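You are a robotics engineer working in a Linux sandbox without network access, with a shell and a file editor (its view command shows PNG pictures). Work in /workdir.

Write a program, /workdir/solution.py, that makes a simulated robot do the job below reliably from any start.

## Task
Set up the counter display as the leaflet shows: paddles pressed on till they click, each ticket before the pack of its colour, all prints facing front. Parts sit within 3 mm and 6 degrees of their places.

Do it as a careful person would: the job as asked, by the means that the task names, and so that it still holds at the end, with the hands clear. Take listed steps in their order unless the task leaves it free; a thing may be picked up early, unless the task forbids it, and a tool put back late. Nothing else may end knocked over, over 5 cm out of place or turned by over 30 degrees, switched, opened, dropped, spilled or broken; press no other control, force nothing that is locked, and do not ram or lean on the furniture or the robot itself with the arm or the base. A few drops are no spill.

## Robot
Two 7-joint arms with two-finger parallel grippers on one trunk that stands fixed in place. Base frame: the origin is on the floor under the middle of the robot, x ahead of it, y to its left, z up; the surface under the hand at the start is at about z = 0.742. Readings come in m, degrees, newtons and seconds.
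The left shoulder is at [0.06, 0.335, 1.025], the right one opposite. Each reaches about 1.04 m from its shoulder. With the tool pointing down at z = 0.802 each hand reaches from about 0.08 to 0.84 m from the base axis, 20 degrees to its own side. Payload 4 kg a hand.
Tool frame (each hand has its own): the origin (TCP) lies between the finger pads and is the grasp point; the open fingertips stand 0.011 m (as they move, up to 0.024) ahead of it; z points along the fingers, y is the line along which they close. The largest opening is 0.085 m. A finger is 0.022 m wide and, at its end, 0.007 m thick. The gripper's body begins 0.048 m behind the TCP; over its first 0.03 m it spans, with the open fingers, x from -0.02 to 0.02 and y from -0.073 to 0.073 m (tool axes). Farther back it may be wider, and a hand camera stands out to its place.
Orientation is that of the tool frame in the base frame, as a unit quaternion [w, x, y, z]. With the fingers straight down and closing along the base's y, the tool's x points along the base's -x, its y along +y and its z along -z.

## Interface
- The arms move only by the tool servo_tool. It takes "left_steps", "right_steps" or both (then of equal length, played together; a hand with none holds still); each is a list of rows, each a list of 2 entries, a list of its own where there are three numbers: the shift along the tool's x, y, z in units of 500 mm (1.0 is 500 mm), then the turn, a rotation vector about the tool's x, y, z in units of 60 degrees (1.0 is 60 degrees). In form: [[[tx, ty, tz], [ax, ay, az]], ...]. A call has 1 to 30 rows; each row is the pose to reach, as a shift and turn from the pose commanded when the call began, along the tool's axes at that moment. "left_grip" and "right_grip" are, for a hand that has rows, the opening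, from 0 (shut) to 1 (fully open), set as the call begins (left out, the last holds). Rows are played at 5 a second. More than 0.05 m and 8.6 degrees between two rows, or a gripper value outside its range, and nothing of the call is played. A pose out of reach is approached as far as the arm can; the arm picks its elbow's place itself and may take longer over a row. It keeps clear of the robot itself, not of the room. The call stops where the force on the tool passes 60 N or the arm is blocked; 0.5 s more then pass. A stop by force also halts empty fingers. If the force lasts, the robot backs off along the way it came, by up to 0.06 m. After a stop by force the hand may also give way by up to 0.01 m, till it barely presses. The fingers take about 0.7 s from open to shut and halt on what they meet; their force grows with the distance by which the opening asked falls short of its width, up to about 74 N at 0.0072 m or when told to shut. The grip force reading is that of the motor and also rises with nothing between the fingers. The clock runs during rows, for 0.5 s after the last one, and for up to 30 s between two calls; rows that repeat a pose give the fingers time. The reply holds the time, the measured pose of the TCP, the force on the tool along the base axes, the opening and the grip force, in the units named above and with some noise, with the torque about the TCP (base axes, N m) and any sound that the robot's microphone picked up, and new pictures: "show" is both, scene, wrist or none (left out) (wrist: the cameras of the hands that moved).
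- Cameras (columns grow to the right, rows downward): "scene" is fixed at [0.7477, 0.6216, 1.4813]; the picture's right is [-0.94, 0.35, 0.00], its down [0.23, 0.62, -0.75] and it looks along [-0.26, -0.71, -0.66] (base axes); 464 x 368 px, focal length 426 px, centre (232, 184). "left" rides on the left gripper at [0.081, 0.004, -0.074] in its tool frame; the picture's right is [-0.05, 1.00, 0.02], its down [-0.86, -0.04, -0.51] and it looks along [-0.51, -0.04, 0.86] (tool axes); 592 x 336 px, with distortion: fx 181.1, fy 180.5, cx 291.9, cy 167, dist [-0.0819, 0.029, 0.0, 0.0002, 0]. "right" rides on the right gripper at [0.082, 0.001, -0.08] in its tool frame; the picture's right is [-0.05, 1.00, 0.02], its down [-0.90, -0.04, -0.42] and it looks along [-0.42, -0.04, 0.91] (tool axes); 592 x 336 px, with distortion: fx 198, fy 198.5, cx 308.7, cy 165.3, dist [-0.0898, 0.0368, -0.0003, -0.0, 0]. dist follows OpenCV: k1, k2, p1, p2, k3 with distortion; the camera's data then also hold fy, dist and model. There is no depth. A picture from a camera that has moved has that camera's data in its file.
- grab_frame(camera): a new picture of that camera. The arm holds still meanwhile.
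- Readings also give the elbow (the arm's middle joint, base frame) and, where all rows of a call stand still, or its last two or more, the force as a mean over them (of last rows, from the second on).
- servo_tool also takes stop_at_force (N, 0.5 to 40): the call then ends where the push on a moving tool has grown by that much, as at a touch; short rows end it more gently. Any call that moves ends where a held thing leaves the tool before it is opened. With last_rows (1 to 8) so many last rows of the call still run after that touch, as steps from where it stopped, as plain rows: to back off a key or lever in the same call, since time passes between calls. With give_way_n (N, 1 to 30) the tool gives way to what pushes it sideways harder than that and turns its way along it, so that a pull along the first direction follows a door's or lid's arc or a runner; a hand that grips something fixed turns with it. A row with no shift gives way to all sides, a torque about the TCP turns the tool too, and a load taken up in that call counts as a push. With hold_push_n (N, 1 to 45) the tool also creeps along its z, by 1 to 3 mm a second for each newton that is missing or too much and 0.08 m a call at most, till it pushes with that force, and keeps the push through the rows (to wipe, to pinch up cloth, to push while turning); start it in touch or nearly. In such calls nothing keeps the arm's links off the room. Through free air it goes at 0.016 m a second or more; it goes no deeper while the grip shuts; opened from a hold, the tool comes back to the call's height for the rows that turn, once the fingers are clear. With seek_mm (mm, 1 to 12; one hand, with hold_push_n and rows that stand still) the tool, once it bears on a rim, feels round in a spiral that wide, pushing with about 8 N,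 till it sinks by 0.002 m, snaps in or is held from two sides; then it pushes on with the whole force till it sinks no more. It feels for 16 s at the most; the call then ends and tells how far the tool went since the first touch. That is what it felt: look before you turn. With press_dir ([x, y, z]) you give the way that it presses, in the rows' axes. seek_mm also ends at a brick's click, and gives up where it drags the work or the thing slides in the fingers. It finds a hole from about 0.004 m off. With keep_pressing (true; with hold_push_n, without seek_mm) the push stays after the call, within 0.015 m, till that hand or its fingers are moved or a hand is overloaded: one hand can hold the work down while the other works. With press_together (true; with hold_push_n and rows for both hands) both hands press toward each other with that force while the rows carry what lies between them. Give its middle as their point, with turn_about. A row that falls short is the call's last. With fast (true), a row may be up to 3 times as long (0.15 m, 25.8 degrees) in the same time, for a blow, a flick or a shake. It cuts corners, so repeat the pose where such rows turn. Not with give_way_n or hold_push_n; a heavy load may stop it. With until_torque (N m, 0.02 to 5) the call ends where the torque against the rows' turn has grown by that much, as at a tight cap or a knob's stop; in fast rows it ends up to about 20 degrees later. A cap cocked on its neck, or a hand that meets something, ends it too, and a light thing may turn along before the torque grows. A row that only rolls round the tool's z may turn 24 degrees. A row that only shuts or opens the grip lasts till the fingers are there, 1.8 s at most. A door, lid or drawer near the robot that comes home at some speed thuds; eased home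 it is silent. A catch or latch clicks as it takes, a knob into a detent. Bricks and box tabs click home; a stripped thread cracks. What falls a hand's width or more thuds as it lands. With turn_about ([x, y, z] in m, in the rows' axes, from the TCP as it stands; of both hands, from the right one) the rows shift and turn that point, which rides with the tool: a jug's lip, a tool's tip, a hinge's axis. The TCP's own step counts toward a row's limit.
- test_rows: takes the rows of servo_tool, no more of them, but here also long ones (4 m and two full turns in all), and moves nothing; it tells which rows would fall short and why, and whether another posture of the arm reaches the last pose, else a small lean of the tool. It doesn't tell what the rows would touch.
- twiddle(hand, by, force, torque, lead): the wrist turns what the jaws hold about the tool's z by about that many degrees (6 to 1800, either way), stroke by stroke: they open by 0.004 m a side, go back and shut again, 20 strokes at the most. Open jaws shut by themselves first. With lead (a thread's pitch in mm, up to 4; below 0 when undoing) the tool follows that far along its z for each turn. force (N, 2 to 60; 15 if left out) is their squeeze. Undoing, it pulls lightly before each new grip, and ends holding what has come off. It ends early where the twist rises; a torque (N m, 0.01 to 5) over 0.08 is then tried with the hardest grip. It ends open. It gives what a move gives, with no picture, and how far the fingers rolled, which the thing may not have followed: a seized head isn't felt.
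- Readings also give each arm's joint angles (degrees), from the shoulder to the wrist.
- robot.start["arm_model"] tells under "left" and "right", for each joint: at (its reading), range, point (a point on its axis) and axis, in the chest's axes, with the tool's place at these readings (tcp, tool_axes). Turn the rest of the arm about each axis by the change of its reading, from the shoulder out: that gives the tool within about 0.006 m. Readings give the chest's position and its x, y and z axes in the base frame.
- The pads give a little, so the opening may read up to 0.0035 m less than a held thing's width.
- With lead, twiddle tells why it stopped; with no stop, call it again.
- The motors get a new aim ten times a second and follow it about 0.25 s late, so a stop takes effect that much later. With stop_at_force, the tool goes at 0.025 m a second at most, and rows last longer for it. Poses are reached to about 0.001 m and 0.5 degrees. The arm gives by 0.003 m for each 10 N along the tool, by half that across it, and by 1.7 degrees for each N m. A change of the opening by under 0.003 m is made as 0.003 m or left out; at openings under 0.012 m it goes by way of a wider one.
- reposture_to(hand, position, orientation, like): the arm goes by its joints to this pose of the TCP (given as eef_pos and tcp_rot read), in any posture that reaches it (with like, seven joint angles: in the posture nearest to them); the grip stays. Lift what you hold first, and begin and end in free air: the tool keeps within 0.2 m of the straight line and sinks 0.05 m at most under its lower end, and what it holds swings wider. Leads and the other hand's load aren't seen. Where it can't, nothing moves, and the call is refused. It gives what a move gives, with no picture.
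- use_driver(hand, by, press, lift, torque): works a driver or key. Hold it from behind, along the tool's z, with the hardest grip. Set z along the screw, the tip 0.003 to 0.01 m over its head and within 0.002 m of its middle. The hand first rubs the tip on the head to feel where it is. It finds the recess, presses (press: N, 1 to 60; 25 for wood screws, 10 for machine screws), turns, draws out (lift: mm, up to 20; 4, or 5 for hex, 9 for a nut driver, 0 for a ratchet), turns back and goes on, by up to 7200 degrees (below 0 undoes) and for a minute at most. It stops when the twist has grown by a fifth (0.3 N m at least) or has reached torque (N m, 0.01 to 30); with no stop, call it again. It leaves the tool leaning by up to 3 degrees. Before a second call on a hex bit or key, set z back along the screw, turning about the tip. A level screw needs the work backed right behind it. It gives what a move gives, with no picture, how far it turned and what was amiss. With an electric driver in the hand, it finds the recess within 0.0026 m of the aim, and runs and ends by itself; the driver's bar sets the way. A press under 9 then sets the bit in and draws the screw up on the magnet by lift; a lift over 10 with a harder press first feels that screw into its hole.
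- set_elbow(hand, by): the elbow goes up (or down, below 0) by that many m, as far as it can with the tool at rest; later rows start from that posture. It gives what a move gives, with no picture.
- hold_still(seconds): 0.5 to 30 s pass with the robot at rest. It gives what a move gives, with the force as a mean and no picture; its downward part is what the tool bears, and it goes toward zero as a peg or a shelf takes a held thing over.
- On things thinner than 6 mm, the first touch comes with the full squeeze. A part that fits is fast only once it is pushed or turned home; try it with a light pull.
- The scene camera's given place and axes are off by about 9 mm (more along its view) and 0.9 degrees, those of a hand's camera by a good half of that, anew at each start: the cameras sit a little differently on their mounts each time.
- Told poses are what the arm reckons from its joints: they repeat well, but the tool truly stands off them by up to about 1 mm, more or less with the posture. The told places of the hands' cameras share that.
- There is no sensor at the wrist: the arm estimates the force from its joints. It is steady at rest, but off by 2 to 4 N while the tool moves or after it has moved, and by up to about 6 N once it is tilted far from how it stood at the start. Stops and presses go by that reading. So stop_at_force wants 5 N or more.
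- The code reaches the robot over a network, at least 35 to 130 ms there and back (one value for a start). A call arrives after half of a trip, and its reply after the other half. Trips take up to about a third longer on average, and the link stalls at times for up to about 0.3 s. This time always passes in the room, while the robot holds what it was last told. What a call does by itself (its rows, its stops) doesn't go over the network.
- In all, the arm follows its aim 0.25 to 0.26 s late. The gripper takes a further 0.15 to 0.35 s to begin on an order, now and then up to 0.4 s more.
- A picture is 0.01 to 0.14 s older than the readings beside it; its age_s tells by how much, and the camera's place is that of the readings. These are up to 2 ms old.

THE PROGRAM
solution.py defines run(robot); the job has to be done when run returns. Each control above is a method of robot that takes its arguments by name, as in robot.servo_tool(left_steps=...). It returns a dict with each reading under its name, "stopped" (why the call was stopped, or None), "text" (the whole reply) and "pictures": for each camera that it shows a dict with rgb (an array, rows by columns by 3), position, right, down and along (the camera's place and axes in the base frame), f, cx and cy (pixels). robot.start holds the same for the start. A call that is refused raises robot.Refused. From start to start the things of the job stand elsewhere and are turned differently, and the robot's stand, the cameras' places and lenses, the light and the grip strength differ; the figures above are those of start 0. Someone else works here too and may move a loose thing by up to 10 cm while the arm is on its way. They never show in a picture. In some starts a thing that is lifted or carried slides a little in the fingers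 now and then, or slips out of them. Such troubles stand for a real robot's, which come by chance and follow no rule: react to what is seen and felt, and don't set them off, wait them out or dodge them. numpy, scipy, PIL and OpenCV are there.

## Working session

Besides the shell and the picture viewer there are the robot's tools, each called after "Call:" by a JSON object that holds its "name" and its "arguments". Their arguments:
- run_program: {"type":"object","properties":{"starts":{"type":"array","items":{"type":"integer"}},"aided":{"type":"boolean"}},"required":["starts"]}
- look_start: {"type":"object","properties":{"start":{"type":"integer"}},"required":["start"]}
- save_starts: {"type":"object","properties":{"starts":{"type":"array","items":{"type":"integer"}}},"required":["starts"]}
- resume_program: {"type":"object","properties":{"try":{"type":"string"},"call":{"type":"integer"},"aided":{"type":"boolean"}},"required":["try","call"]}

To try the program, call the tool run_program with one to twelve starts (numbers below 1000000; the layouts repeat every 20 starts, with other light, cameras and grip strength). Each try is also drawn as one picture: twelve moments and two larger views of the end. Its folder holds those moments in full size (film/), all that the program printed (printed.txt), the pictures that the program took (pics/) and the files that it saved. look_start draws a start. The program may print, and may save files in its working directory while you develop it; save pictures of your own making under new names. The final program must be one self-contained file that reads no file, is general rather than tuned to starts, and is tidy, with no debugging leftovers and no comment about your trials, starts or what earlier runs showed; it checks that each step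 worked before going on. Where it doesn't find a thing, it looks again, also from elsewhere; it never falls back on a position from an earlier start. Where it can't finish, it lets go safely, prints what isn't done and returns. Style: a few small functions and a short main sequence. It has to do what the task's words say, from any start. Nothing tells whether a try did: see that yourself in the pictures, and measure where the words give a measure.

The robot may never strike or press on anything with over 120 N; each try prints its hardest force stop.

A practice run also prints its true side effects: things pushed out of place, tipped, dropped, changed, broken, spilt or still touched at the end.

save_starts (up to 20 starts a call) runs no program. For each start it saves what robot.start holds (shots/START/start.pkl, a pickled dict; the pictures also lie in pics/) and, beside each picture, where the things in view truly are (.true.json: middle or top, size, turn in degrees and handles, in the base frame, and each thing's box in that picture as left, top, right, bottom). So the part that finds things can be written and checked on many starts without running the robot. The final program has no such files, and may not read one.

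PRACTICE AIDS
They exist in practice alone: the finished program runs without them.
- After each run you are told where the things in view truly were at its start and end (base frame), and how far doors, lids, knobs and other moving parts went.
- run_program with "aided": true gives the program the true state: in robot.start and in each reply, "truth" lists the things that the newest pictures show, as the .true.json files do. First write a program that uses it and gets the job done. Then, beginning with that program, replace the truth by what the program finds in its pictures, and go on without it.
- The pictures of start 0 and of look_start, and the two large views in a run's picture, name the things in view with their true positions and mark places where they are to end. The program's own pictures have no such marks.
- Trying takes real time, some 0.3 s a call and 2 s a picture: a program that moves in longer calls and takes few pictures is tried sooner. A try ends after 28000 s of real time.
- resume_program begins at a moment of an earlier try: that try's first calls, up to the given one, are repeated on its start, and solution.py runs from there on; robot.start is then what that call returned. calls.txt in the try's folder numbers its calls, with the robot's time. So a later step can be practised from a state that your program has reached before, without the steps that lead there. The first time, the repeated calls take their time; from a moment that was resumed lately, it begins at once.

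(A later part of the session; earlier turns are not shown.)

```bash
cd /workdir && ls && wc -l src/*.py && cat mk.sh && cat src/a_geometry.py src/e_arm.py
```

```text
cal
dev.py
ed.py
lg.sh
mk.sh
mkdrop.py
mock.py
old
pics
recal.py
rp.py
runs
sh.py
shots
solution.py
src
src_v1
src_v2
src_v3
src_v4
src_v5
st.py
start0
t10.py
t11.py
t12.py
t13.py
t14.py
t15.py
t16.py
t17.py
t3.py
t4.py
t5.py
t6.py
t7.py
t8.py
t9.py
tr.py
  169 src/a_geometry.py
  103 src/b_models.py
  140 src/c_vision.py
  105 src/d_search.py
  156 src/e_arm.py
  176 src/f_bench.py
  184 src/g_survey.py
  112 src/g_tumbled.py
  124 src/h_setup.py
  193 src/i_plan.py
   90 src/j_watch.py
  214 src/k_handle.py
   31 src/xdev.py
 1797 total
#!/bin/sh
cd /workdir; cat src/[a-w]_*.py src/xdev.py $1 > solution.py; python -c "import solution"
"""Sets up the counter display: dividers, paddles, fence, packs, tickets and header sign."""
import heapq
import itertools
from dataclasses import dataclass, replace
from functools import cached_property, lru_cache, partial

import cv2
import numpy as np
from numpy.linalg import inv, norm
from scipy.optimize import least_squares
from scipy.spatial import ConvexHull
from scipy.spatial.transform import Rotation

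MM = 0.001
DEG = np.pi / 180


# ---------------------------------------------------------------- poses (4 x 4 matrices)

def pose(position=(0, 0, 0), rotation=None):
    matrix = np.eye(4)
    matrix[:3, 3] = position
    if rotation is not None:
        matrix[:3, :3] = rotation
    return matrix


def shift(x=0.0, y=0.0, z=0.0):
    return pose((x, y, z))


def turn(axis, degrees):
    return twist(np.eye(6)[3 + "xyz".index(axis)] * degrees * DEG)


def twist(six):
    """The pose given by a shift and a rotation vector."""
    return pose(six[:3], cv2.Rodrigues(np.array(six[3:6], float))[0])


def rotvec(matrix):
    return Rotation.from_matrix(matrix[:3, :3]).as_rotvec()


def apply(matrix, points):
    return np.asarray(points) @ matrix[:3, :3].T + matrix[:3, 3]


def heading(matrix):
    return np.arctan2(matrix[1, 0], matrix[0, 0]) / DEG


def apart(a, b):
    """Distance (m) and angle (degrees) between two poses."""
    return norm(a[:3, 3] - b[:3, 3]), norm(rotvec(inv(a) @ b)) / DEG


def unit(vectors):
    return vectors / (norm(vectors, axis=-1, keepdims=True) + 1e-12)


DOWN = turn("y", 180)


# ---------------------------------------------------------------- shapes

def box(xs, ys, zs):
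    return np.array(list(itertools.product(xs, ys, zs)), float)


def span(middle, size):
    return middle - size / 2, middle + size / 2


def rod(x, y, radius, zs):
    angles = np.arange(16) * np.pi / 8
    return np.array([(x + radius * np.cos(a), y + radius * np.sin(a), z) for a in angles for z in zs])


def walls(outer_x, outer_y, inner_x, inner_y, zs):
    """Four boxes round a rectangular hole."""
    return ([box(outer_x, ys, zs) for ys in zip(outer_y, inner_y)]
            + [box(xs, inner_y, zs) for xs in zip(outer_x, inner_x)])


def hull_edges(hull):
    """Each edge's two ends and the normals of its two faces."""
    for face, neighbours in enumerate(hull.neighbors):
        for corner, other in enumerate(neighbours):
            one, two = hull.equations[[face, other], :3]
            if other > face and one @ two < 0.9999:
                yield *hull.points[np.delete(hull.simplices[face], corner)], one, two


class Shape:
    """A union of convex solids, with sample points along the edges that can show."""

    def __init__(self, solids, scale, step=2.5 * MM):
        self.scale, self.solids = scale, [np.asarray(solid, float) * scale for solid in solids]
        self.corners = np.vstack(self.solids)
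        self.low, self.high = self.corners.min(0), self.corners.max(0)
        self.middle, self.size = (self.low + self.high) / 2, self.high - self.low
        hulls = [ConvexHull(solid) for solid in self.solids]
        self.planes = [np.unique(hull.equations.round(7), axis=0) for hull in hulls]
        self.edges = np.array([edge for hull in hulls for edge in hull_edges(hull)])
        counts = np.maximum(1, (norm(self.edges[:, 1] - self.edges[:, 0], axis=1) / step).round().astype(int))
        samples = np.array([(a + (b - a) * (k + 0.5) / count, (b - a) / count, one, two)
                            for (a, b, one, two), count in zip(self.edges, counts) for k in range(count)])
        point, _, one, two = samples.transpose(1, 0, 2)
        past_one = self.distance(point + 0.2 * MM * (one - 0.5 * two)) < 0
        past_two = self.distance(point + 0.2 * MM * (two - 0.5 * one)) < 0
        past_both = self.distance(point + 0.2 * MM * (one + two)) < 0
        shows = np.where(past_both, past_one != past_two, past_one == past_two)
        self.points, self.tangents, self.one, self.two = samples[shows].transpose(1, 0, 2)

    @cached_property
    def filling(self):
        """Points scattered through the shape's inside."""
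        points = np.random.default_rng(0).uniform(self.low, self.high, (2000, 3))
        return points[self.distance(points) < -MM][:100]

    @cached_property
    def long_edges(self):
        """The ends of the longer sharp edges, and the normals of the faces that meet there."""
        a, b, one, two = self.edges.transpose(1, 0, 2)
        edges = self.edges[(norm(b - a, axis=1) > 0.02) & ((one * two).sum(1) < 0.8)]
        return edges[:, :2], edges[:, 2:]

    @cached_property
    def turns(self):
        """The turns that leave the first solid much as it was, beginning with no turn."""
        size = np.ptp(self.solids[0], axis=0)
        middle = self.solids[0].min(0) + size / 2
        rotations = sorted(Rotation.create_group("O").as_matrix().round(), key=lambda rotation: -np.trace(rotation))
        return [pose(middle, rotation) @ shift(*-middle) for rotation in rotations
                if np.allclose(abs(rotation) @ size, size, rtol=0.13)]

    def distance(self, points):
        """A lower bound of each point's distance from the shape; below zero inside."""
        return np.min([(points @ p[:, :3].T + p[:, 3]).max(-1) for p in self.planes], axis=0)

    def hides(self, eye, points):
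        """Which of the points the shape hides from the eye."""
        rays = eye - points
        hidden = np.zeros(len(points), bool)
        near = np.flatnonzero(norm(np.cross(unit(rays), self.middle - points), axis=1) < norm(self.size) / 2)
        for planes in self.planes if len(near) else ():
            start = planes[:, :3] @ points[near].T + planes[:, 3:] + 0.03 * MM
            rate = planes[:, :3] @ rays[near].T + 1e-12
            crossing = -start / rate
            hidden[near] |= (np.where(rate < 0, crossing, 0).max(0, initial=0)
                             < np.where(rate > 0, crossing, 1).min(0, initial=1))
        return hidden


def clearance(ones, others, enough=0.06):
    """The least distance between two lists of (shape, pose), up to enough."""
    least = enough
    for (a, at_a), (b, at_b) in itertools.product(ones, others):
        if norm(apply(at_a, a.middle) - apply(at_b, b.middle)) - (norm(a.size) + norm(b.size)) / 2 < least:
            relative = inv(at_a) @ at_b
            for shape, points in ((a, apply(relative, b.points)), (b, apply(inv(relative), a.points))):
                near = points[(abs(points - shape.middle) - shape.size / 2).max(1) < least]
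                least = min(least, shape.distance(near).min()) if len(near) else least
    return least


def lowest(bodies):
    return min(apply(place, shape.corners)[:, 2].min() for shape, place in bodies)


# ---------------------------------------------------------------- the arms

UPPER_ARM, FOREARM, WRIST_TO_TCP, FULL_OPENING = 0.4208, 0.3144, 0.3095, 0.085


class Trouble(Exception):
    """A step did not work out."""


class Arm:
    def __init__(self, robot, side):
        self.robot, self.side = robot, side
        self.outward = 1 if side == "left" else -1
        self.parking = shift(0.3, 0.5 * self.outward, 1.02) @ turn("z", -90 * self.outward) @ DOWN
        self.part, self.held, self.empty_gap, self.sounds = None, None, 0, ""
        self.read(robot.start)
        model = robot.start["arm_model"][side]
        self.shoulder = np.add(robot.start["chest position"], model["point"][1])
        self.limits = np.array(model["range"])
        frame, self.signs = np.eye(4), []
        for name, axis, angle in zip("zyzyzyz", model["axis"], model["at"]):
            self.signs.append(np.sign(frame[:3, "xyz".index(name)] @ axis))
            frame = frame @ turn(name, self.signs[-1] * angle)
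        self.flange = frame[:3, :3].T @ np.array(model["tool_axes"]).T
        self.mount_error, self.grey = np.eye(4), np.full(3, 110, np.float32)
        self.mount = inv(self.tool) @ View(self, robot.start["pictures"][side]).told

    def call(self, control, **arguments):
        try:
            return self.read(getattr(self.robot, control)(**arguments))
        except self.robot.Refused as refusal:
            raise Trouble(f"a move of the {self.side} arm was refused: {refusal}") from refusal

    def read(self, reply):
        rotation = Rotation.from_quat(np.roll(reply[f"{self.side}_tcp_rot"], -1)).as_matrix()
        self.tool = pose(reply[f"{self.side}_eef_pos"], rotation)
        self.gap = float(np.clip(reply[f"{self.side}_finger_gap"], 0, FULL_OPENING))
        self.sounds += str(reply.get("heard") or "")
        self.joints = np.array(reply[f"{self.side}_joint angles"])
        self.elbow = np.array(reply[f"{self.side}_elbow"])
        return reply

    def bodies(self, tool):
        """The hand and what it holds as (shape, pose), with the tool at this pose."""
        return hand_bodies(tool, self.gap) + ([(self.part.shape, tool @ self.held)] if self.part else [])

    def links(self, elbow, tool):
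        """Points along the arm."""
        joints = self.shoulder, elbow, apply(tool, (0, 0, -WRIST_TO_TCP)), apply(tool, (0, 0, -0.12))
        return np.vstack([np.linspace(a, b, 8) for a, b in zip(joints, joints[1:])])

    def posture(self, tool):
        """The least awkward way to reach a tool pose: (awkwardness, joint angles, elbow)."""
        wrist = apply(tool, (0, 0, -WRIST_TO_TCP))
        reach, way = norm(wrist - self.shoulder), unit(wrist - self.shoulder)
        if not 0.26 < reach < UPPER_ARM + FOREARM - 0.006:
            return np.inf, None, None
        along = (UPPER_ARM ** 2 - FOREARM ** 2 + reach ** 2) / (2 * reach)
        up = unit((0, 0, 1) - way * way[2])
        swivel = np.arange(-30, 71, 10)
        bend = np.outer(np.cos(swivel * DEG), up) + np.outer(np.sin(swivel * DEG), self.outward * np.cross(up, way))
        elbow = self.shoulder + along * way + np.sqrt(UPPER_ARM ** 2 - along ** 2) * bend
        upper, fore = unit(elbow - self.shoulder), unit(wrist - elbow)
        hinge = unit(np.cross(upper, fore))
        upper_frame, fore_frame = (np.stack([np.cross(hinge, link), hinge, link], -1) for link in (upper, fore))
        angles = np.c_[zyz(upper_frame), np.arccos((upper * fore).sum(1)) / DEG,
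                       zyz(fore_frame.transpose(0, 2, 1) @ tool[:3, :3] @ self.flange.T)] * self.signs
        room = self.room(angles)
        cost = (np.maximum(0, 1 - room / 35) ** 2).sum(1) * 4 + ((swivel - 5) / 50) ** 2
        cost[room.min(1) < 8] = np.inf
        best = np.argmin(cost)
        return cost[best] + max(0, reach - 0.7) * 30, angles[best], elbow[best]

    def room(self, angles):
        """How far each joint is from its limits, and the shoulder and wrist from being straight."""
        return np.concatenate([np.minimum(angles - self.limits[:, 0], self.limits[:, 1] - angles),
                               abs(angles[..., [1, 5]])], -1)

    def follow(self, poses, **options):
        """Play the poses as the rows of one call; carry on if the load slips but stays in the hand."""
        steps = [inv(self.tool) @ tool for tool in poses]
        rows = [[(step[:3, 3] / 0.5).tolist(), (rotvec(step) / (60 * DEG)).tolist()] for step in steps]
        reply = self.call("servo_tool", **{f"{self.side}_steps": rows}, **options)
        log(' ', self.side[0], len(poses), 't', reply['clock'], self.tool[:3, 3] * 1000, 'e', (self.tool - poses[-1])[:3, 3] * 1000, '%.1f' % apart(self.tool, poses[-1])[1], 'F', np.array(reply[self.side + '_contact_force']), 'gap %.1f' % (self.gap * 1000), reply[self.side + '_grip_force'], self.joints.round().astype(int), extra(reply))  # DEV
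        has_slipped = self.part and "left the tool" in (reply["stopped"] or "")
        if has_slipped or self.part and self.gap < self.empty_gap:
            self.part.last_seen = self.tool[:3, 3]
            self.call("hold_still", seconds=1.5)
            log('SLIP', self.part.kind.name, 'gap %.1f' % (self.gap * 1000), self.sounds[-12:])  # DEV
            if self.gap < self.empty_gap:
                self.lose_part()
            return self.follow(poses[np.argmin([norm(tool - self.tool) for tool in poses]):], **options)
        return reply

    def lose_part(self):
        part, self.part = self.part, None
        raise Trouble(f"the {part.kind.name} is not in the hand")

    def is_at(self, tool):
        distance, angle = apart(self.tool, tool)
        return distance < 0.004 and angle < 2

    def move(self, target, speed=0.1, **options):
        """Go straight to a target near by, in one call."""
        distance, angle = apart(self.tool, target)
        count = int(min(28, max(distance * 5 / speed, angle / 5))) + 1
        return self.follow(between(self.tool, target, count) + [target], **options)

    def grip(self, opening):
        return self.follow([self.tool], **{f"{self.side}_grip": float(np.clip(opening / FULL_OPENING, 0, 1))})

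    def reposture(self, tool):
        quaternion = np.roll(Rotation.from_matrix(tool[:3, :3]).as_quat(), 1)
        log('REPOSTURE', self.side, self.joints, self.posture(tool)[1])  # DEV
        if self.posture(tool)[1] is None:
            raise Trouble(f"the {self.side} arm cannot reach that far")
        self.call("reposture_to", hand=self.side, position=tool[:3, 3].tolist(), orientation=quaternion.tolist(),
                  like=self.posture(tool)[1].tolist())

    def look(self, other_hand=()):
        return View(self, self.robot.grab_frame(camera=self.side)["pictures"][self.side], other_hand)

    def gaze(self, point, yaw, distance, pitch=0, drop=-0.15):
        """A tool pose whose camera looks at the point along this heading, leaning if the reach asks for it."""
        point, rotation = np.asarray(point), turn("z", yaw) @ turn("y", -pitch) @ DOWN
        tool = shift(*point - apply(rotation @ self.mount, (0, drop * distance, distance))) @ rotation
        axis = unit(np.cross(point - self.shoulder, (0, 0, 1)))
        leaning = {lean: twist(np.r_[point, axis * lean * DEG]) @ shift(*-point) @ tool for lean in range(0, 41, 5)}
        return leaning[min(leaning, key=lambda lean: self.posture(leaning[lean])[0] + lean / 15)]

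    def raised(self, tool, height):
        """The pose lifted until the hand and its load are above the height, and drawn in to stay within reach."""
        tool = shift(z=max(0, height - lowest(self.bodies(tool)))) @ tool
        wrist = apply(tool, (0, 0, -WRIST_TO_TCP)) - self.shoulder
        excess = norm(wrist[:2]) - np.sqrt(max(0.1, (UPPER_ARM + FOREARM - 0.012) ** 2 - wrist[2] ** 2))
        return shift(*-max(0, excess) * unit(wrist[:2])) @ tool


def zyz(frames):
    """Euler angles (degrees) of a stack of rotations."""
    return np.c_[np.arctan2(frames[:, 1, 2], frames[:, 0, 2]), np.arccos(np.clip(frames[:, 2, 2], -1, 1)),
                 np.arctan2(frames[:, 2, 1], -frames[:, 2, 0])] / DEG


def between(start, end, count=None, long_way=False):
    """Evenly spaced poses after start up to end, rolling about the tool's axis the short or the long way round."""
    relative = inv(start) @ end
    swing = np.r_[0, 0, 0, unit(np.cross((0, 0, 1), relative[:3, 2])) * np.arccos(np.clip(relative[2, 2], -1, 1))]
    roll = heading(twist(-swing) @ relative)
    roll -= long_way * np.copysign(360, roll)
    way = (end - start)[:3, 3]
    count = count or int(max(norm(way) / 0.042, np.hypot(norm(swing) / DEG, roll) / 8)) + 1
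    return [shift(*way * share) @ start @ twist(swing * share) @ turn("z", roll * share)
            for share in np.arange(1, count + 1) / count]
```

```bash
cd /workdir && cat src/f_bench.py src/h_setup.py
```

```text
# ---------------------------------------------------------------- the counter, and moving over it

USUAL_SCALE = 0.96 * MM
CROSSING_HEIGHT, CARRYING_HEIGHT = 0.105, 0.064


@dataclass(eq=False)
class Seat:
    kind: Kind
    goal: np.ndarray            # in the base's frame
    has_clicked: bool = False

    @property
    def goals(self):
        return [self.goal, self.goal @ turn("z", 180)] if self.kind is FENCE else [self.goal]


@dataclass(eq=False)
class Part:
    kind: Kind
    shape: Shape
    side: int                   # on which side of the base it is supplied
    place: np.ndarray = None    # None while it is held or lost
    last_seen: np.ndarray = None
    front_known: bool = False
    has_tumbled: bool = False
    seat: Seat = None
    searches: int = 0
    tried: tuple = ()           # grasps that have not brought it to its seat

    def stands_on_edge(self, place):
        return bool(self.shape.size[1] < 0.01 and place[2, 2] > 0.9)

    @cached_property
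    def holder(self):
        """A slot of the kind that may hide a plate's foot."""
        return Shape([box(span(0, self.shape.size[0] / MM + 6), (-5, 5), (-1, 10))], MM, 50 * MM)


class Bench:
    """The robot, and what is known about the counter."""

    def __init__(self, robot):
        self.robot, self.arms = robot, [Arm(robot, "left"), Arm(robot, "right")]
        self.scale, self.base_shape = USUAL_SCALE, Shape(base_solids(), USUAL_SCALE)
        self.base, self.leaflet, self.parts, self.seats = None, None, [], []
        self.concern = None     # the part being worked on

    @property
    def table(self):
        return self.base[2, 3] - DECK_HEIGHT * self.scale

    @property
    def floors(self):
        """The heights at which loose parts may stand."""
        return self.table + BOARD_HEIGHT * self.scale, self.table

    def other(self, arm):
        return self.arms[arm is self.arms[0]]

    def nearest_arm(self, point):
        return min(self.arms, key=lambda arm: norm(arm.shoulder - point))

    def move_base(self, place):
        for part in self.parts:
            if part.seat:
                part.place = place @ inv(self.base) @ part.place
        self.base = place

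    def open_seats(self):
        """The seats that are empty, or whose paddle has yet to click, in the leaflet's order."""
        filled = [part.seat for part in self.parts]
        return [seat for seat in self.seats if seat not in filled or seat.kind is PADDLE and not seat.has_clicked]

    def note(self, part, place):
        """Record where a part is, and in which seat if any."""
        part.place, part.seat = place, None
        if place is not None:
            part.last_seen, middle = apply(place, part.shape.middle), shift(*part.shape.middle)
            for seat in self.seats:
                for goal in seat.goals if seat.kind is part.kind else ():
                    distance, angle = apart(place @ middle, self.base @ goal @ middle)
                    if distance < (0.0028 if part.kind.is_soft else 0.005) and angle < 6:
                        part.seat = seat

    def board(self, side):
        """Roughly the middle of the board on this side."""
        return self.base[:3, 3] + (0, 0.31 * side, 0.02)

    def bodies(self, without=None):
        """Everything known to stand on the counter, as (shape, pose)."""
        things = [(self.base_shape, self.base), (LEAFLET, self.leaflet)]
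        things += [(part.shape, part.place) for part in self.parts if part is not without]
        return [thing for thing in things if thing[1] is not None]

    def elbow_room(self, arm, tool):
        """How well the arm at this pose keeps clear of the other arm."""
        other, elbow = self.other(arm), arm.posture(tool)[2]
        links = arm.links(arm.elbow if elbow is None else elbow, tool)
        gaps = norm(links[:, None] - other.links(other.elbow, other.tool), axis=2)
        return min(gaps.min() - 0.11, clearance(arm.bodies(tool), other.bodies(other.tool), 0.03))

    def is_clear(self, arm, tool, margin):
        return clearance(arm.bodies(tool), self.bodies(), margin) >= margin

    def safe_height(self, arm):
        """The least height at which to cross the counter: low with a load, high while a part may stand anywhere."""
        if self.base is None:
            return 0.97
        held = [arm.part for arm in self.arms]
        if not self.parts or any(part.place is None and part not in held for part in self.parts):
            return self.base[2, 3] + CROSSING_HEIGHT + 0.1
        return self.base[2, 3] + (CARRYING_HEIGHT if arm.part and not arm.part.kind.is_soft else CROSSING_HEIGHT)

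    def route(self, arm, target):
        """Three legs of poses to the target (up, across, down), or None."""
        if arm.posture(target)[1] is None:
            return None
        room = min(0.015, self.elbow_room(arm, arm.tool) - 0.003)
        away = unit((arm.tool - self.other(arm).tool)[:2, 3])
        for height, aside in itertools.product(self.safe_height(arm) + np.r_[0, 0.012, 0.035:0.22:0.035], (0, 0.1)):
            start, end = arm.raised(arm.tool, height), arm.raised(target, height)
            via = arm.raised(shift(*aside * away) @ start, height)
            across = min((between(via, end, None, way) for way in (False, True)), key=lambda way: wrist_jump(arm, way))
            up, across, down = between(arm.tool, start), between(start, via) * bool(aside) + across, between(end, target)
            if (all(self.elbow_room(arm, tool) >= room for tool in down + up + across)
                    and all(self.is_clear(arm, tool, 0.018) for tool in across)):
                return up, across, down
        return None

    def can_reach(self, arm, tool):
        return self.elbow_room(arm, tool) >= 0.03 and self.is_clear(arm, tool, 0.03) and bool(self.route(arm, tool))

    def travel(self, arm, target, make_way=True):
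        """Take the hand to the target over everything in between; an idle other hand makes way if need be."""
        if arm.is_at(target):
            return
        legs, other = self.route(arm, target), self.other(arm)
        if legs is None and make_way and not other.part:
            self.travel(other, other.parking, make_way=False)
            legs = self.route(arm, target)
        if legs is None:
            raise Trouble(f"the {arm.side} hand has no free way")
        up, across, down = legs
        if not arm.is_at(up[-1]):
            arm.move(up[-1])
        while across and not arm.is_at(across[-1]):
            arm.follow(across[:20])
            across = across[20:] if arm.is_at(across[:20][-1]) else []
        if not arm.is_at(legs[1][-1]) or arm.room(arm.joints)[:7].min() < 7:
            high = self.base[2, 3] + 0.24 if self.base is not None else 1.0
            arm.move(arm.raised(arm.tool, high), 0.15)
            arm.reposture(arm.raised(target, high))
            arm.move(legs[1][-1], 0.15)
        arm.move(target)
        if not arm.is_at(target):
            raise Trouble(f"the {arm.side} hand was held up")

    def open_hand(self, arm, opening=FULL_OPENING):
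        """Set the opening of an empty hand, clear above everything."""
        if abs(arm.gap - opening) > MM:
            self.travel(arm, arm.raised(arm.tool, self.safe_height(arm)))
            arm.grip(opening)

    def park(self, arm):
        """Take the empty hand out of the way, to its own side."""
        self.travel(arm, arm.parking)
        self.open_hand(arm)


def wrist_jump(arm, poses):
    """The largest change of the last joint between poses on a way; it is large where the way passes its stop."""
    angles = [arm.joints] + [arm.posture(tool)[1] for tool in poses[::-3][::-1]]
    return abs(np.diff([joints[6] for joints in angles if joints is not None])).max(initial=0) + len(poses)


# ---------------------------------------------------------------- getting to know the place

def find_base(bench):
    """The base's rough pose, from the first pictures or else from further ones."""
    counter = np.array([0.55, 0, 0.75])

    def views():
        for arm in bench.arms:
            yield View(arm, bench.robot.start["pictures"][arm.side])
        for x, arm in itertools.product((0.55, 0.4, 0.7), bench.arms):
            bench.park(bench.other(arm))
            bench.travel(arm, arm.gaze((x, 0.12 * arm.outward, counter[2]), 0, 0.38))
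            yield arm.look()

    for view in views():
        place, support = spot_base(view, bench.base_shape, counter, 0.35, range(-190, 11, 4))
        if support > 0.66:
            return shift(*place[:3, 3]) @ turn("z", heading(place))
    raise Trouble("the display base was not found")


def base_views(bench, arm):
    """Pictures of the base from several sides, each with the pose at which it shows the base."""
    bench.park(bench.other(arm))
    middle, seen = bench.base[:3, 3], []
    ahead = np.arctan2(*(middle - arm.shoulder)[1::-1]) / DEG
    for yaw, distance, pitch, aside in ((15, 0.27, 28, 0), (60, 0.21, -12, 0.07), (130, 0.17, 0, 0),
                                        (195, 0.21, 0, -0.07), (275, 0.24, 8, 0)):
        bench.travel(arm, arm.gaze(middle + (0, aside, 0), ahead + arm.outward * yaw, distance, pitch))
        view = arm.look()
        place, support = spot_base(view, bench.base_shape, middle, 0.06, heading(bench.base) + np.arange(-3, 4, 3))
        log('base view %.2f' % support)  # DEV
        if support > 0.55:
            seen.append((view, place))
    if len(seen) < 3:
        raise Trouble(f"the {arm.side} camera does not show the base clearly")
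    return seen


def calibrate(bench, seen, far_views):
    """Solve for how the cameras truly sit, the base's pose and the kit's scale."""
    views = [view for view, _ in seen] + far_views
    shown = np.array([inv(view.camera) @ place for view, place in seen])
    spread = np.r_[[0.03] * 3, 1e-4, 1e-4, 0.05, [0.004, 0.004, 0.01, 0.012, 0.012, 0.012] * 2, 0.04]

    def relatives(x, slack):
        mounts = [twist(x[6:]), twist(x[12:])]
        sized = bench.base @ twist(x) @ np.diag([1 + x[18]] * 3 + [1])
        return np.array([inv(shift(*off) @ view.told @ mounts[bench.arms.index(view.arm)]) @ sized
                         for view, off in zip(views, slack.reshape(-1, 3))])

    def misfit(x):
        error = relatives(x * spread, np.zeros(3 * len(seen))) / (1 + x[18] * spread[18]) - shown
        return np.r_[(error[:, :3] * (100, 100, 100, 1000)).ravel(), x]

    rough = least_squares(misfit, np.zeros(19), loss="soft_l1").x * spread
    fine, support = fit([(view, bench.base_shape, ()) for view in views], lambda x: relatives(rough + x[:19], x[19:]),
                        np.r_[spread, [0.0008] * 3 * len(views)], (4, 4, 3, 3, 2, 2, 1.5))
    if support < 0.55:
        raise Trouble("the pictures of the base do not agree")
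    x = rough + fine[:19]
    log('calibrated', support, x * 1000, 'slack', fine[19:].std() * 1000)  # DEV
    bench.base, bench.scale = bench.base @ twist(x), bench.scale * (1 + x[18])
    teeth = apply(bench.base, bench.scale * box(range(-96, 97, SLOT_PITCH), (-53.7, 63.1), [15.4]))
    for arm, error in zip(bench.arms, (x[6:], x[12:])):
        arm.mount_error = twist(error)
        colours = np.vstack([view.values(view.rgb, teeth) for view, _ in seen if view.arm is arm])
        arm.grey = np.float32(np.nanmedian(colours, 0) / TOOTH_COLOUR)


def find_leaflet(bench, views):
    middle = bench.base[:3, 3] + (0.25, 0, 0)
    layers = Layers(views, "white", middle - 0.55, middle + 0.55, 4 * MM)
    place, = distinct(scan(layers, LEAFLET, np.eye(4), bench.table, range(-136, -43, 2), 1), 1)
    return refine(views, LEAFLET, place, (10, 10, 2, 1, 0.2, 3), (6, 5, 4, 3, 2))


def read_order(bench, arm, views):
    """The packs' colours from left to right, as the leaflet's view from above shows them."""
    panel = box(np.arange(*PLAN_PANEL[0]), [0], np.arange(*PLAN_PANEL[1])) * MM
    target = bench.base[:3, 3] + (0.3, -0.06, 0.1)
    for yaw in (0, -15, 15, -30):
        bench.travel(arm, arm.gaze(target, yaw, 0.33, 35))
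        views = views + [arm.look()]
        place, support = find_leaflet(bench, views)
        if support > 0.55:
            bench.leaflet, points = place, apply(place @ LEAFLET_FACE, panel)
            spots = {colour: panel[views[-1].shades(points, colour) > 0.5, 0] for colour in PACKS}
            log('leaflet %.2f' % support, {c: len(x) for c, x in spots.items()})  # DEV
            if min(map(len, spots.values())) > 30:
                return sorted(PACKS, key=lambda colour: np.median(spots[colour]))
            target = points.mean(0) + (0, 0, 0.06)
    raise Trouble("the leaflet could not be read")


def seats(order, scale):
    """Every part's seat, in the order of the leaflet's steps."""
    borders, rows = lanes(order)
    places = ([(DIVIDER, x, DIVIDER_Y, 90) for x in borders[::-1]]
              + [(PADDLE, x, stud_y - 16, 0) for _, x, stud_y in rows[::-1]]
              + [(FENCE, 0, FENCE_Y, 0)]
              + [(pack(colour), x, PACK_FRONT_Y + PACKS[colour][1] / 2, 0) for colour, x, _ in rows]
              + [(ticket(colour), x, TICKET_Y, 0) for colour, x, _ in rows]
              + [(SIGN, 0, SIGN_Y, 0)])
    return [Seat(kind, shift(x * scale, y * scale) @ turn("z", yaw)) for kind, x, y, yaw in places]


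def get_ready(bench):
    """Look over the counter, read the leaflet and find the parts."""
    bench.base = find_base(bench)
    seen, surveys = [], {}
    for arm in bench.arms:
        seen += base_views(bench, arm)
        surveys[arm.outward] = look_round(bench, arm, bench.board(arm.outward))
    calibrate(bench, seen, surveys[1] + surveys[-1])
    order = read_order(bench, bench.arms[1], [seen[0][0], surveys[1][0], surveys[-1][0]])
    log('order', order)  # DEV
    bench.base_shape, bench.seats = Shape(base_solids(order), bench.scale), seats(order, bench.scale)
    shapes = {seat.kind: Shape(seat.kind.solids, bench.scale) for seat in bench.seats}
    bench.parts = [Part(seat.kind, shapes[seat.kind], -1 if seat.kind.prints else 1) for seat in bench.seats]
    for side, views in surveys.items():
        identify(bench, views, bench.board(side), [part for part in bench.parts if part.side == side])
```

```bash
cd /workdir && cat src/i_plan.py src/j_watch.py
```

```text
# ---------------------------------------------------------------- choosing grasps

STAND_OFF, WELL_BACK = shift(z=-0.055), shift(z=-0.13)
LEAST_PAD_AREA = 20     # square mm
HAND_OVER_COST = 5


@dataclass(eq=False)
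class Grasp:
    cost: float
    hold: np.ndarray        # the tool's pose in the part's frame
    width: float
    style: tuple            # the same for grasps that differ only in depth
    arm: Arm = None
    openings: tuple = ()    # one for each place at which it has been tried

    def __lt__(self, other):
        return self.cost < other.cost

    def plus(self, cost, **changes):
        return replace(self, cost=self.cost + cost, **changes)

    @property
    def wide(self):
        return min(self.width + 0.02, FULL_OPENING)


def pad_area(shape, hold, width):
    """How much of the pads lies on the part, in square mm."""
    pad = box(np.arange(-10, 11, 2), [0], fingertip(width) / MM - np.arange(0.5, 37)) * MM
    return 2 * min((shape.distance(apply(hold @ shift(y=y), pad)) < 0).sum() for y in span(0, width - MM))


@lru_cache(None)
def all_grasps(kind, shape):
    """The ways to hold a part, the firmest first."""
    grasps = []
    for (axis, point, width), tilt, depth in itertools.product(
            kind.grips, range(-180, 180, 15), (15, 10, 5, 1.5, -1.5, -5)):
        spot, width = np.multiply(point, shape.scale), width * shape.scale
        closing = {"x": turn("z", 90), "y": np.eye(4), "z": turn("x", 90)}[axis]
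        hold = shift(*spot) @ closing @ turn("y", tilt) @ DOWN @ shift(z=depth * MM - fingertip(width))
        area = pad_area(shape, hold, width) if width < FULL_OPENING - 0.005 else 0
        if area > LEAST_PAD_AREA and clearance(hand_bodies(hold, width + 0.004)[:1], [(shape, np.eye(4))], MM) >= MM:
            cost = max(0, 500 / area - 1) + norm(spot - shape.filling.mean(0)) / 0.05 + 2 * (axis != "y")
            grasps += [Grasp(cost, hold @ turn("z", flip), width, (axis, point, tilt, flip)) for flip in (0, 180)
                       if clearance([(CAMERA_HOUSING, hold @ turn("z", flip))], [(shape, np.eye(4))], 0.005) >= 0.005]
    return sorted(grasps)


def leaning(bench, part, place, grasp):
    lean = np.arccos(np.clip(-place[2, :3] @ grasp.hold[:3, 2], -1, 1)) / DEG
    repeats = sum(old.arm is grasp.arm and norm(old.hold - grasp.hold) < 0.6 for old in part.tried)
    return grasp.plus((lean / 30) ** 2 + 0.5 * repeats ** 3 if lean < 80 else np.inf)


def reaching(bench, part, place, grasp):
    tool = place @ grasp.hold
    stations = tool, tool @ STAND_OFF, shift(z=part.kind.guide * MM + 0.03) @ tool
    across = max(0, -apply(tool, (0, 0, -0.1))[1] * grasp.arm.outward - 0.22) / 0.05
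    return grasp.plus(sum(grasp.arm.posture(station)[0] for station in stations) / 3 + across ** 2)


def fitting(bench, part, place, grasp):
    """The grasp with the opening that best suits the room there is at this place."""
    tool, bodies, options = place @ grasp.hold, bench.bodies(part), [grasp.plus(np.inf)]
    floor = min(lowest([(part.shape, place)]), bench.floors[0] + HOLDER_HEIGHT * bench.scale)
    if lowest(hand_bodies(tool, grasp.width)) > floor - 0.3 * MM:
        for spare in (0.006, 0.009, 0.013, 0.02):
            opening = min(grasp.width + spare, FULL_OPENING)
            hand = hand_bodies(tool, opening) + hand_bodies(tool @ STAND_OFF, opening) + hand_bodies(tool, grasp.width)
            room = clearance(hand, bodies, 0.012)
            if room < -0.3 * MM:
                break
            cost = 0.008 / max(room, 0.5 * MM) + 0.012 / (opening - grasp.width) - 1.25
            options.append(grasp.plus(cost, openings=(*grasp.openings, opening)))
    return min(options)


def rerank(grasps, rate):
    """Grasps that come cheapest first, rated further only as far as needed, again cheapest first."""
    rated = []
    for grasp in grasps:
        while rated and not grasp < rated[0]:
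            yield heapq.heappop(rated)
        grasp = rate(grasp)
        if grasp.cost < np.inf:
            heapq.heappush(rated, grasp)
    yield from sorted(rated)


def grasps_at(bench, part, arm, places, count):
    """The best few styles of grasp that this arm has for the part at all of these places."""
    grasps, best = (replace(grasp, arm=arm) for grasp in all_grasps(part.kind, part.shape)), {}
    for rate, place in itertools.product((leaning, reaching, fitting), places):
        grasps = rerank(grasps, partial(rate, bench, part, place))
    for grasp in grasps:
        best.setdefault(grasp.style, grasp)
        if len(best) == count:
            break
    return list(best.values())


def can_share(one, two):
    """Whether two hands can hold the part at once, each coming and going freely."""
    if norm(apply(one.hold, (0, 0, -0.12)) - apply(two.hold, (0, 0, -0.12))) < 0.16:
        return False
    hands = [hand_bodies(grasp.hold, grasp.width) + hand_bodies(grasp.hold, grasp.wide)
             + hand_bodies(grasp.hold @ shift(z=-0.025), grasp.wide) for grasp in (one, two)]
    return clearance(*hands, 0.005) >= 0.005


def relay(bench, part, goal, limit):
    """The cheapest chain of grasps, hand to hand, that takes the part to the goal: (cost, grasps)."""
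    takes, puts = ([grasp for arm in bench.arms for grasp in grasps_at(bench, part, arm, [place], 30)]
                   for place in (part.place, goal))
    pairs = [(take.cost + put.cost + HAND_OVER_COST * (1 + 1.5 * (take.arm is put.arm)), take, put)
             for take in takes for put in puts]
    middles = sorted({grasp.style: grasp for grasp in all_grasps(part.kind, part.shape)[::-1]
                      if grasp.style[2] % 45 == 0}.values())
    shares = lru_cache(None)(can_share)
    for cost, take, put in sorted(pair for pair in pairs if pair[0] < limit):
        if take.arm is not put.arm and shares(take, put):
            return cost, [take, put]
        for middle in middles if take.arm is put.arm else ():
            if shares(take, middle) and shares(middle, put):
                return cost, [take, replace(middle, arm=bench.other(take.arm)), put]
    return np.inf, []


def plan(bench, parts, seat):
    """The easiest way to get one of the parts to the seat: (part, grasps, goal in the base's frame).

    A part that has fallen over or lies on the base is taken sooner.
    """
    least, best = np.inf, None
    urgency = {part: 7 * (part.place[2, 2] < 0.9) + 15 * (clearance([(part.shape, part.place)], bench.bodies()[:1]) < 0.02)
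               for part in parts}
    for part, goal, arm in itertools.product(parts, seat.goals, bench.arms):
        for grasp in grasps_at(bench, part, arm, [part.place, bench.base @ goal], 1):
            if grasp.cost - urgency[part] < least:
                least, best = grasp.cost - urgency[part], (part, [grasp], goal)
    for part, goal in itertools.product(parts, seat.goals):
        if least + urgency[part] > 1.5 * HAND_OVER_COST:
            cost, grasps = relay(bench, part, bench.base @ goal, least + urgency[part])
            if grasps:
                least, best = cost - urgency[part], (part, grasps, goal)
    if best is None:
        raise Trouble(f"there is no way to grasp the {seat.kind.name}")
    log('==== PLAN', seat.kind.name, '%.1f' % least, *['| %s %s %s %s' % (g.arm.side[0], g.style, g.hold[:3, 3] * 1000, np.multiply(g.openings, 1000)) for g in best[1]])  # DEV
    return best


def meeting_place(bench, part, grasps):
    """A pose of the part, above the counter in front of the base, at which both arms can hold it."""
    options = []
    for rotation in Rotation.random(2000, random_state=0).as_matrix():
        place = pose(apply(bench.base, (0, -0.13, 0)), rotation) @ shift(*-part.shape.middle)
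        ways = [rotation @ grasp.hold[:3, 2] for grasp in grasps]
        inward = sum(-way[1] * grasp.arm.outward for way, grasp in zip(ways, grasps))
        if inward > 0 and max(way[2] for way in ways) < 0.2:
            bodies = [(part.shape, place)] + [body for g in grasps for body in hand_bodies(place @ g.hold, g.wide)]
            place = shift(z=bench.base[2, 3] + CROSSING_HEIGHT - lowest(bodies)) @ place
            strain = sum(g.arm.posture(place @ g.hold @ back)[0] for g in grasps for back in (np.eye(4), WELL_BACK))
            options.append((strain / 2 - 3 * inward + 20 * apply(place, part.shape.middle)[2], place))
    for rise, (cost, place) in itertools.product((0, 0.06, 0.12), sorted(options, key=lambda option: option[0])[:15]):
        hands = [body for grasp in grasps for back in (np.eye(4), WELL_BACK)
                 for body in hand_bodies(shift(z=rise) @ place @ grasp.hold @ back, grasp.wide)]
        if cost < np.inf and clearance(hands, bench.bodies(part), 0.02) >= 0.02:
            return shift(z=rise) @ place
    raise Trouble(f"the hands find no place to pass the {part.kind.name}")


def take_watch(bench, arm, place):
    """Bring the other hand's camera to where it sees the face of the held part at this pose."""
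    watcher, shape, options = bench.other(arm), arm.part.shape, []
    points = apply(place, shape.points[shape.points[:, 2] < 0.06][::3])
    blockers = bench.bodies() + hand_bodies(arm.tool, arm.gap)
    for yaw, pitch, distance in itertools.product(range(0, 360, 15), (20, 40), (0.24, 0.29, 0.35)):
        tool = watcher.gaze(points.mean(0), yaw, distance, pitch, 0.1)
        awkward, eye = watcher.posture(tool)[0], (tool @ watcher.mount)[:3, 3]
        if awkward < np.inf:
            hidden = np.any([body.hides(apply(inv(at), eye), apply(inv(at), points)) for body, at in blockers], 0).mean()
            aslant = 1 - abs(unit(eye - points.mean(0)) @ place[:3, 1])
            away = max(0, (points[0, 1] - eye[1]) * watcher.outward)
            options.append((awkward + 5 * hidden + 5 * aslant + 12 * distance + 10 * away, tool))
    for _, tool in sorted(options, key=lambda option: option[0]):
        if bench.can_reach(watcher, tool):
            log('watch %.2f' % _, apply(inv(place), (tool @ watcher.mount)[:3, 3]) * 1000)  # DEV
            return bench.travel(watcher, tool)
    raise Trouble("the other hand finds no place to watch from")


# ---------------------------------------------------------------- watching the work

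def misfit(shape, a, b):
    """How far apart the shape's corners are at two poses."""
    return norm(apply(a, shape.corners) - apply(b, shape.corners), axis=1).max()


def follow_base(bench, views, blockers):
    """Take note if the views show that the base has been moved."""
    place, support = refine(views, bench.base_shape, bench.base, (3, 3, 0.01, 0.01, 0.01, 1), (5, 4, 3, 2), blockers)
    log('   base %.2f %.1f' % (support, misfit(bench.base_shape, place, bench.base) * 1000))  # DEV
    if support < 0.5:
        found, _ = spot_base(views[-1], bench.base_shape, bench.base[:3, 3], 0.12, heading(place) + np.arange(-40, 41, 4))
        found = shift(*found[:2, 3], place[2, 3]) @ turn("z", heading(found))
        found, better = refine(views, bench.base_shape, found, (3, 3, 0.01, 0.01, 0.01, 1), (5, 4, 3, 2), blockers)
        place = found if better > max(0.5, support + 0.1) else bench.base
    if misfit(bench.base_shape, place, bench.base) > 0.0025:
        log('BASE MOVED', (inv(bench.base) @ place)[:3, 3] * 1000, heading(inv(bench.base) @ place))  # DEV
        bench.move_base(place)


def register(bench, view, blockers):
    """Shift a view by the small error that the base shows it to have."""
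    middle = shift(*view.tool[:3, 3])

    def offset(x):
        return middle @ twist(x) @ inv(middle)

    x, support = fit([(view, bench.base_shape, blockers)], lambda x: [inv(offset(x) @ view.camera) @ bench.base],
                     [0.001] * 3 + [0.002] * 3, (4, 3, 2, 1.5))
    log('   register', view.arm.side[0], '%.2f' % support, x[:3] * 1000, x[3:] / DEG)  # DEV
    view.told, view.tool = offset(x) @ view.told, offset(x) @ view.tool


def look_with_both(bench, arm):
    other = bench.other(arm)
    return [arm.look(hand_bodies(other.tool, other.gap)), other.look(hand_bodies(arm.tool, arm.gap))]


def look_at_base(bench, arm, part, place):
    """Views from this hand and the other, made to agree on the base; the part is thought to be at the place."""
    views, blockers = look_with_both(bench, arm), bench.bodies(part)[1:] + [(part.shape, place)]
    follow_base(bench, views, blockers)
    for view in views:
        register(bench, view, blockers)
    return views


def agreement(views, part, place, blockers):
    """How well the views bear out the part's outline and colour at this pose; short edges count nearly as long ones."""
    shape, total, weights = part.shape, 0, 0.1
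    for view in views:
        relative = inv(view.camera) @ place
        index = view.edges(shape, relative, blockers)
        _, _, offset, strength, length = view.match(shape, relative, index, 1.5)
        good = (abs(offset) < 1) * np.minimum(strength / 25, 1)
        if part.kind.colour in HUES:
            inside = shape.points[index] + np.clip(shape.middle - shape.points[index], -2 * MM, 2 * MM)
            good *= np.clip(0.2 + 1.6 * np.nan_to_num(view.shades(apply(place, inside), part.kind.colour)), 0, 1)
        way = abs(shape.tangents[index]).argmax(1)
        weight = length / (np.bincount(way, length, 3)[way] + 15) ** 0.75
        total, weights = total + weight @ good, weights + weight.sum()
    return total / weights


def locate_held(bench, arm, views):
    """Where the views, this hand's first, show the held part, which may have slid or turned between the pads."""
    part, blockers, fits = arm.part, bench.bodies(), []
    tool, across = views[0].tool, abs(arm.held[1, :3]) > 0.7
    swivels = across | [False, False, part.kind is SIGN and across[0]]
    sliding = np.r_[np.where(across, 0.01, 4), np.where(swivels, 6, 0.01)]
    for x, z, angle in np.unique([slip * size for slip in np.diag((0.005, 0.005, 7)) for size in range(-3, 4)], axis=0):
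        start = tool @ shift(x, 0, z) @ turn("y", angle) @ arm.held
        slid, _ = refine(views, part.shape, start, sliding, (5, 4, 3, 2), blockers, inv(arm.held)[:3, 3])
        place, _ = refine(views, part.shape, slid, [0.6] * 6, (3, 2, 1.5), blockers)
        unmoved = misfit(part.shape, slid, tool @ arm.held) < 0.003
        fits.append((agreement(views, part, place, blockers) + 0.06 * unmoved, slid, place))
    _, slid, place = max(fits, key=lambda entry: entry[0])
    d = inv(tool) @ slid @ inv(arm.held)  # DEV
    log('held %.2f like %.2f' % (_, likeness(views, part, place, blockers)), 'slid', d[[0, 2], 3] * 1000, '%.1f' % (rotvec(d)[1] / DEG), where(part, place))  # DEV
    arm.held = inv(tool) @ slid
    if part.kind.colour in HUES and likeness(views, part, place, blockers) < 0.5:
        arm.lose_part()
    return place


def locate_over_base(bench, arm):
    return locate_held(bench, arm, look_at_base(bench, arm, arm.part, arm.tool @ arm.held))
```

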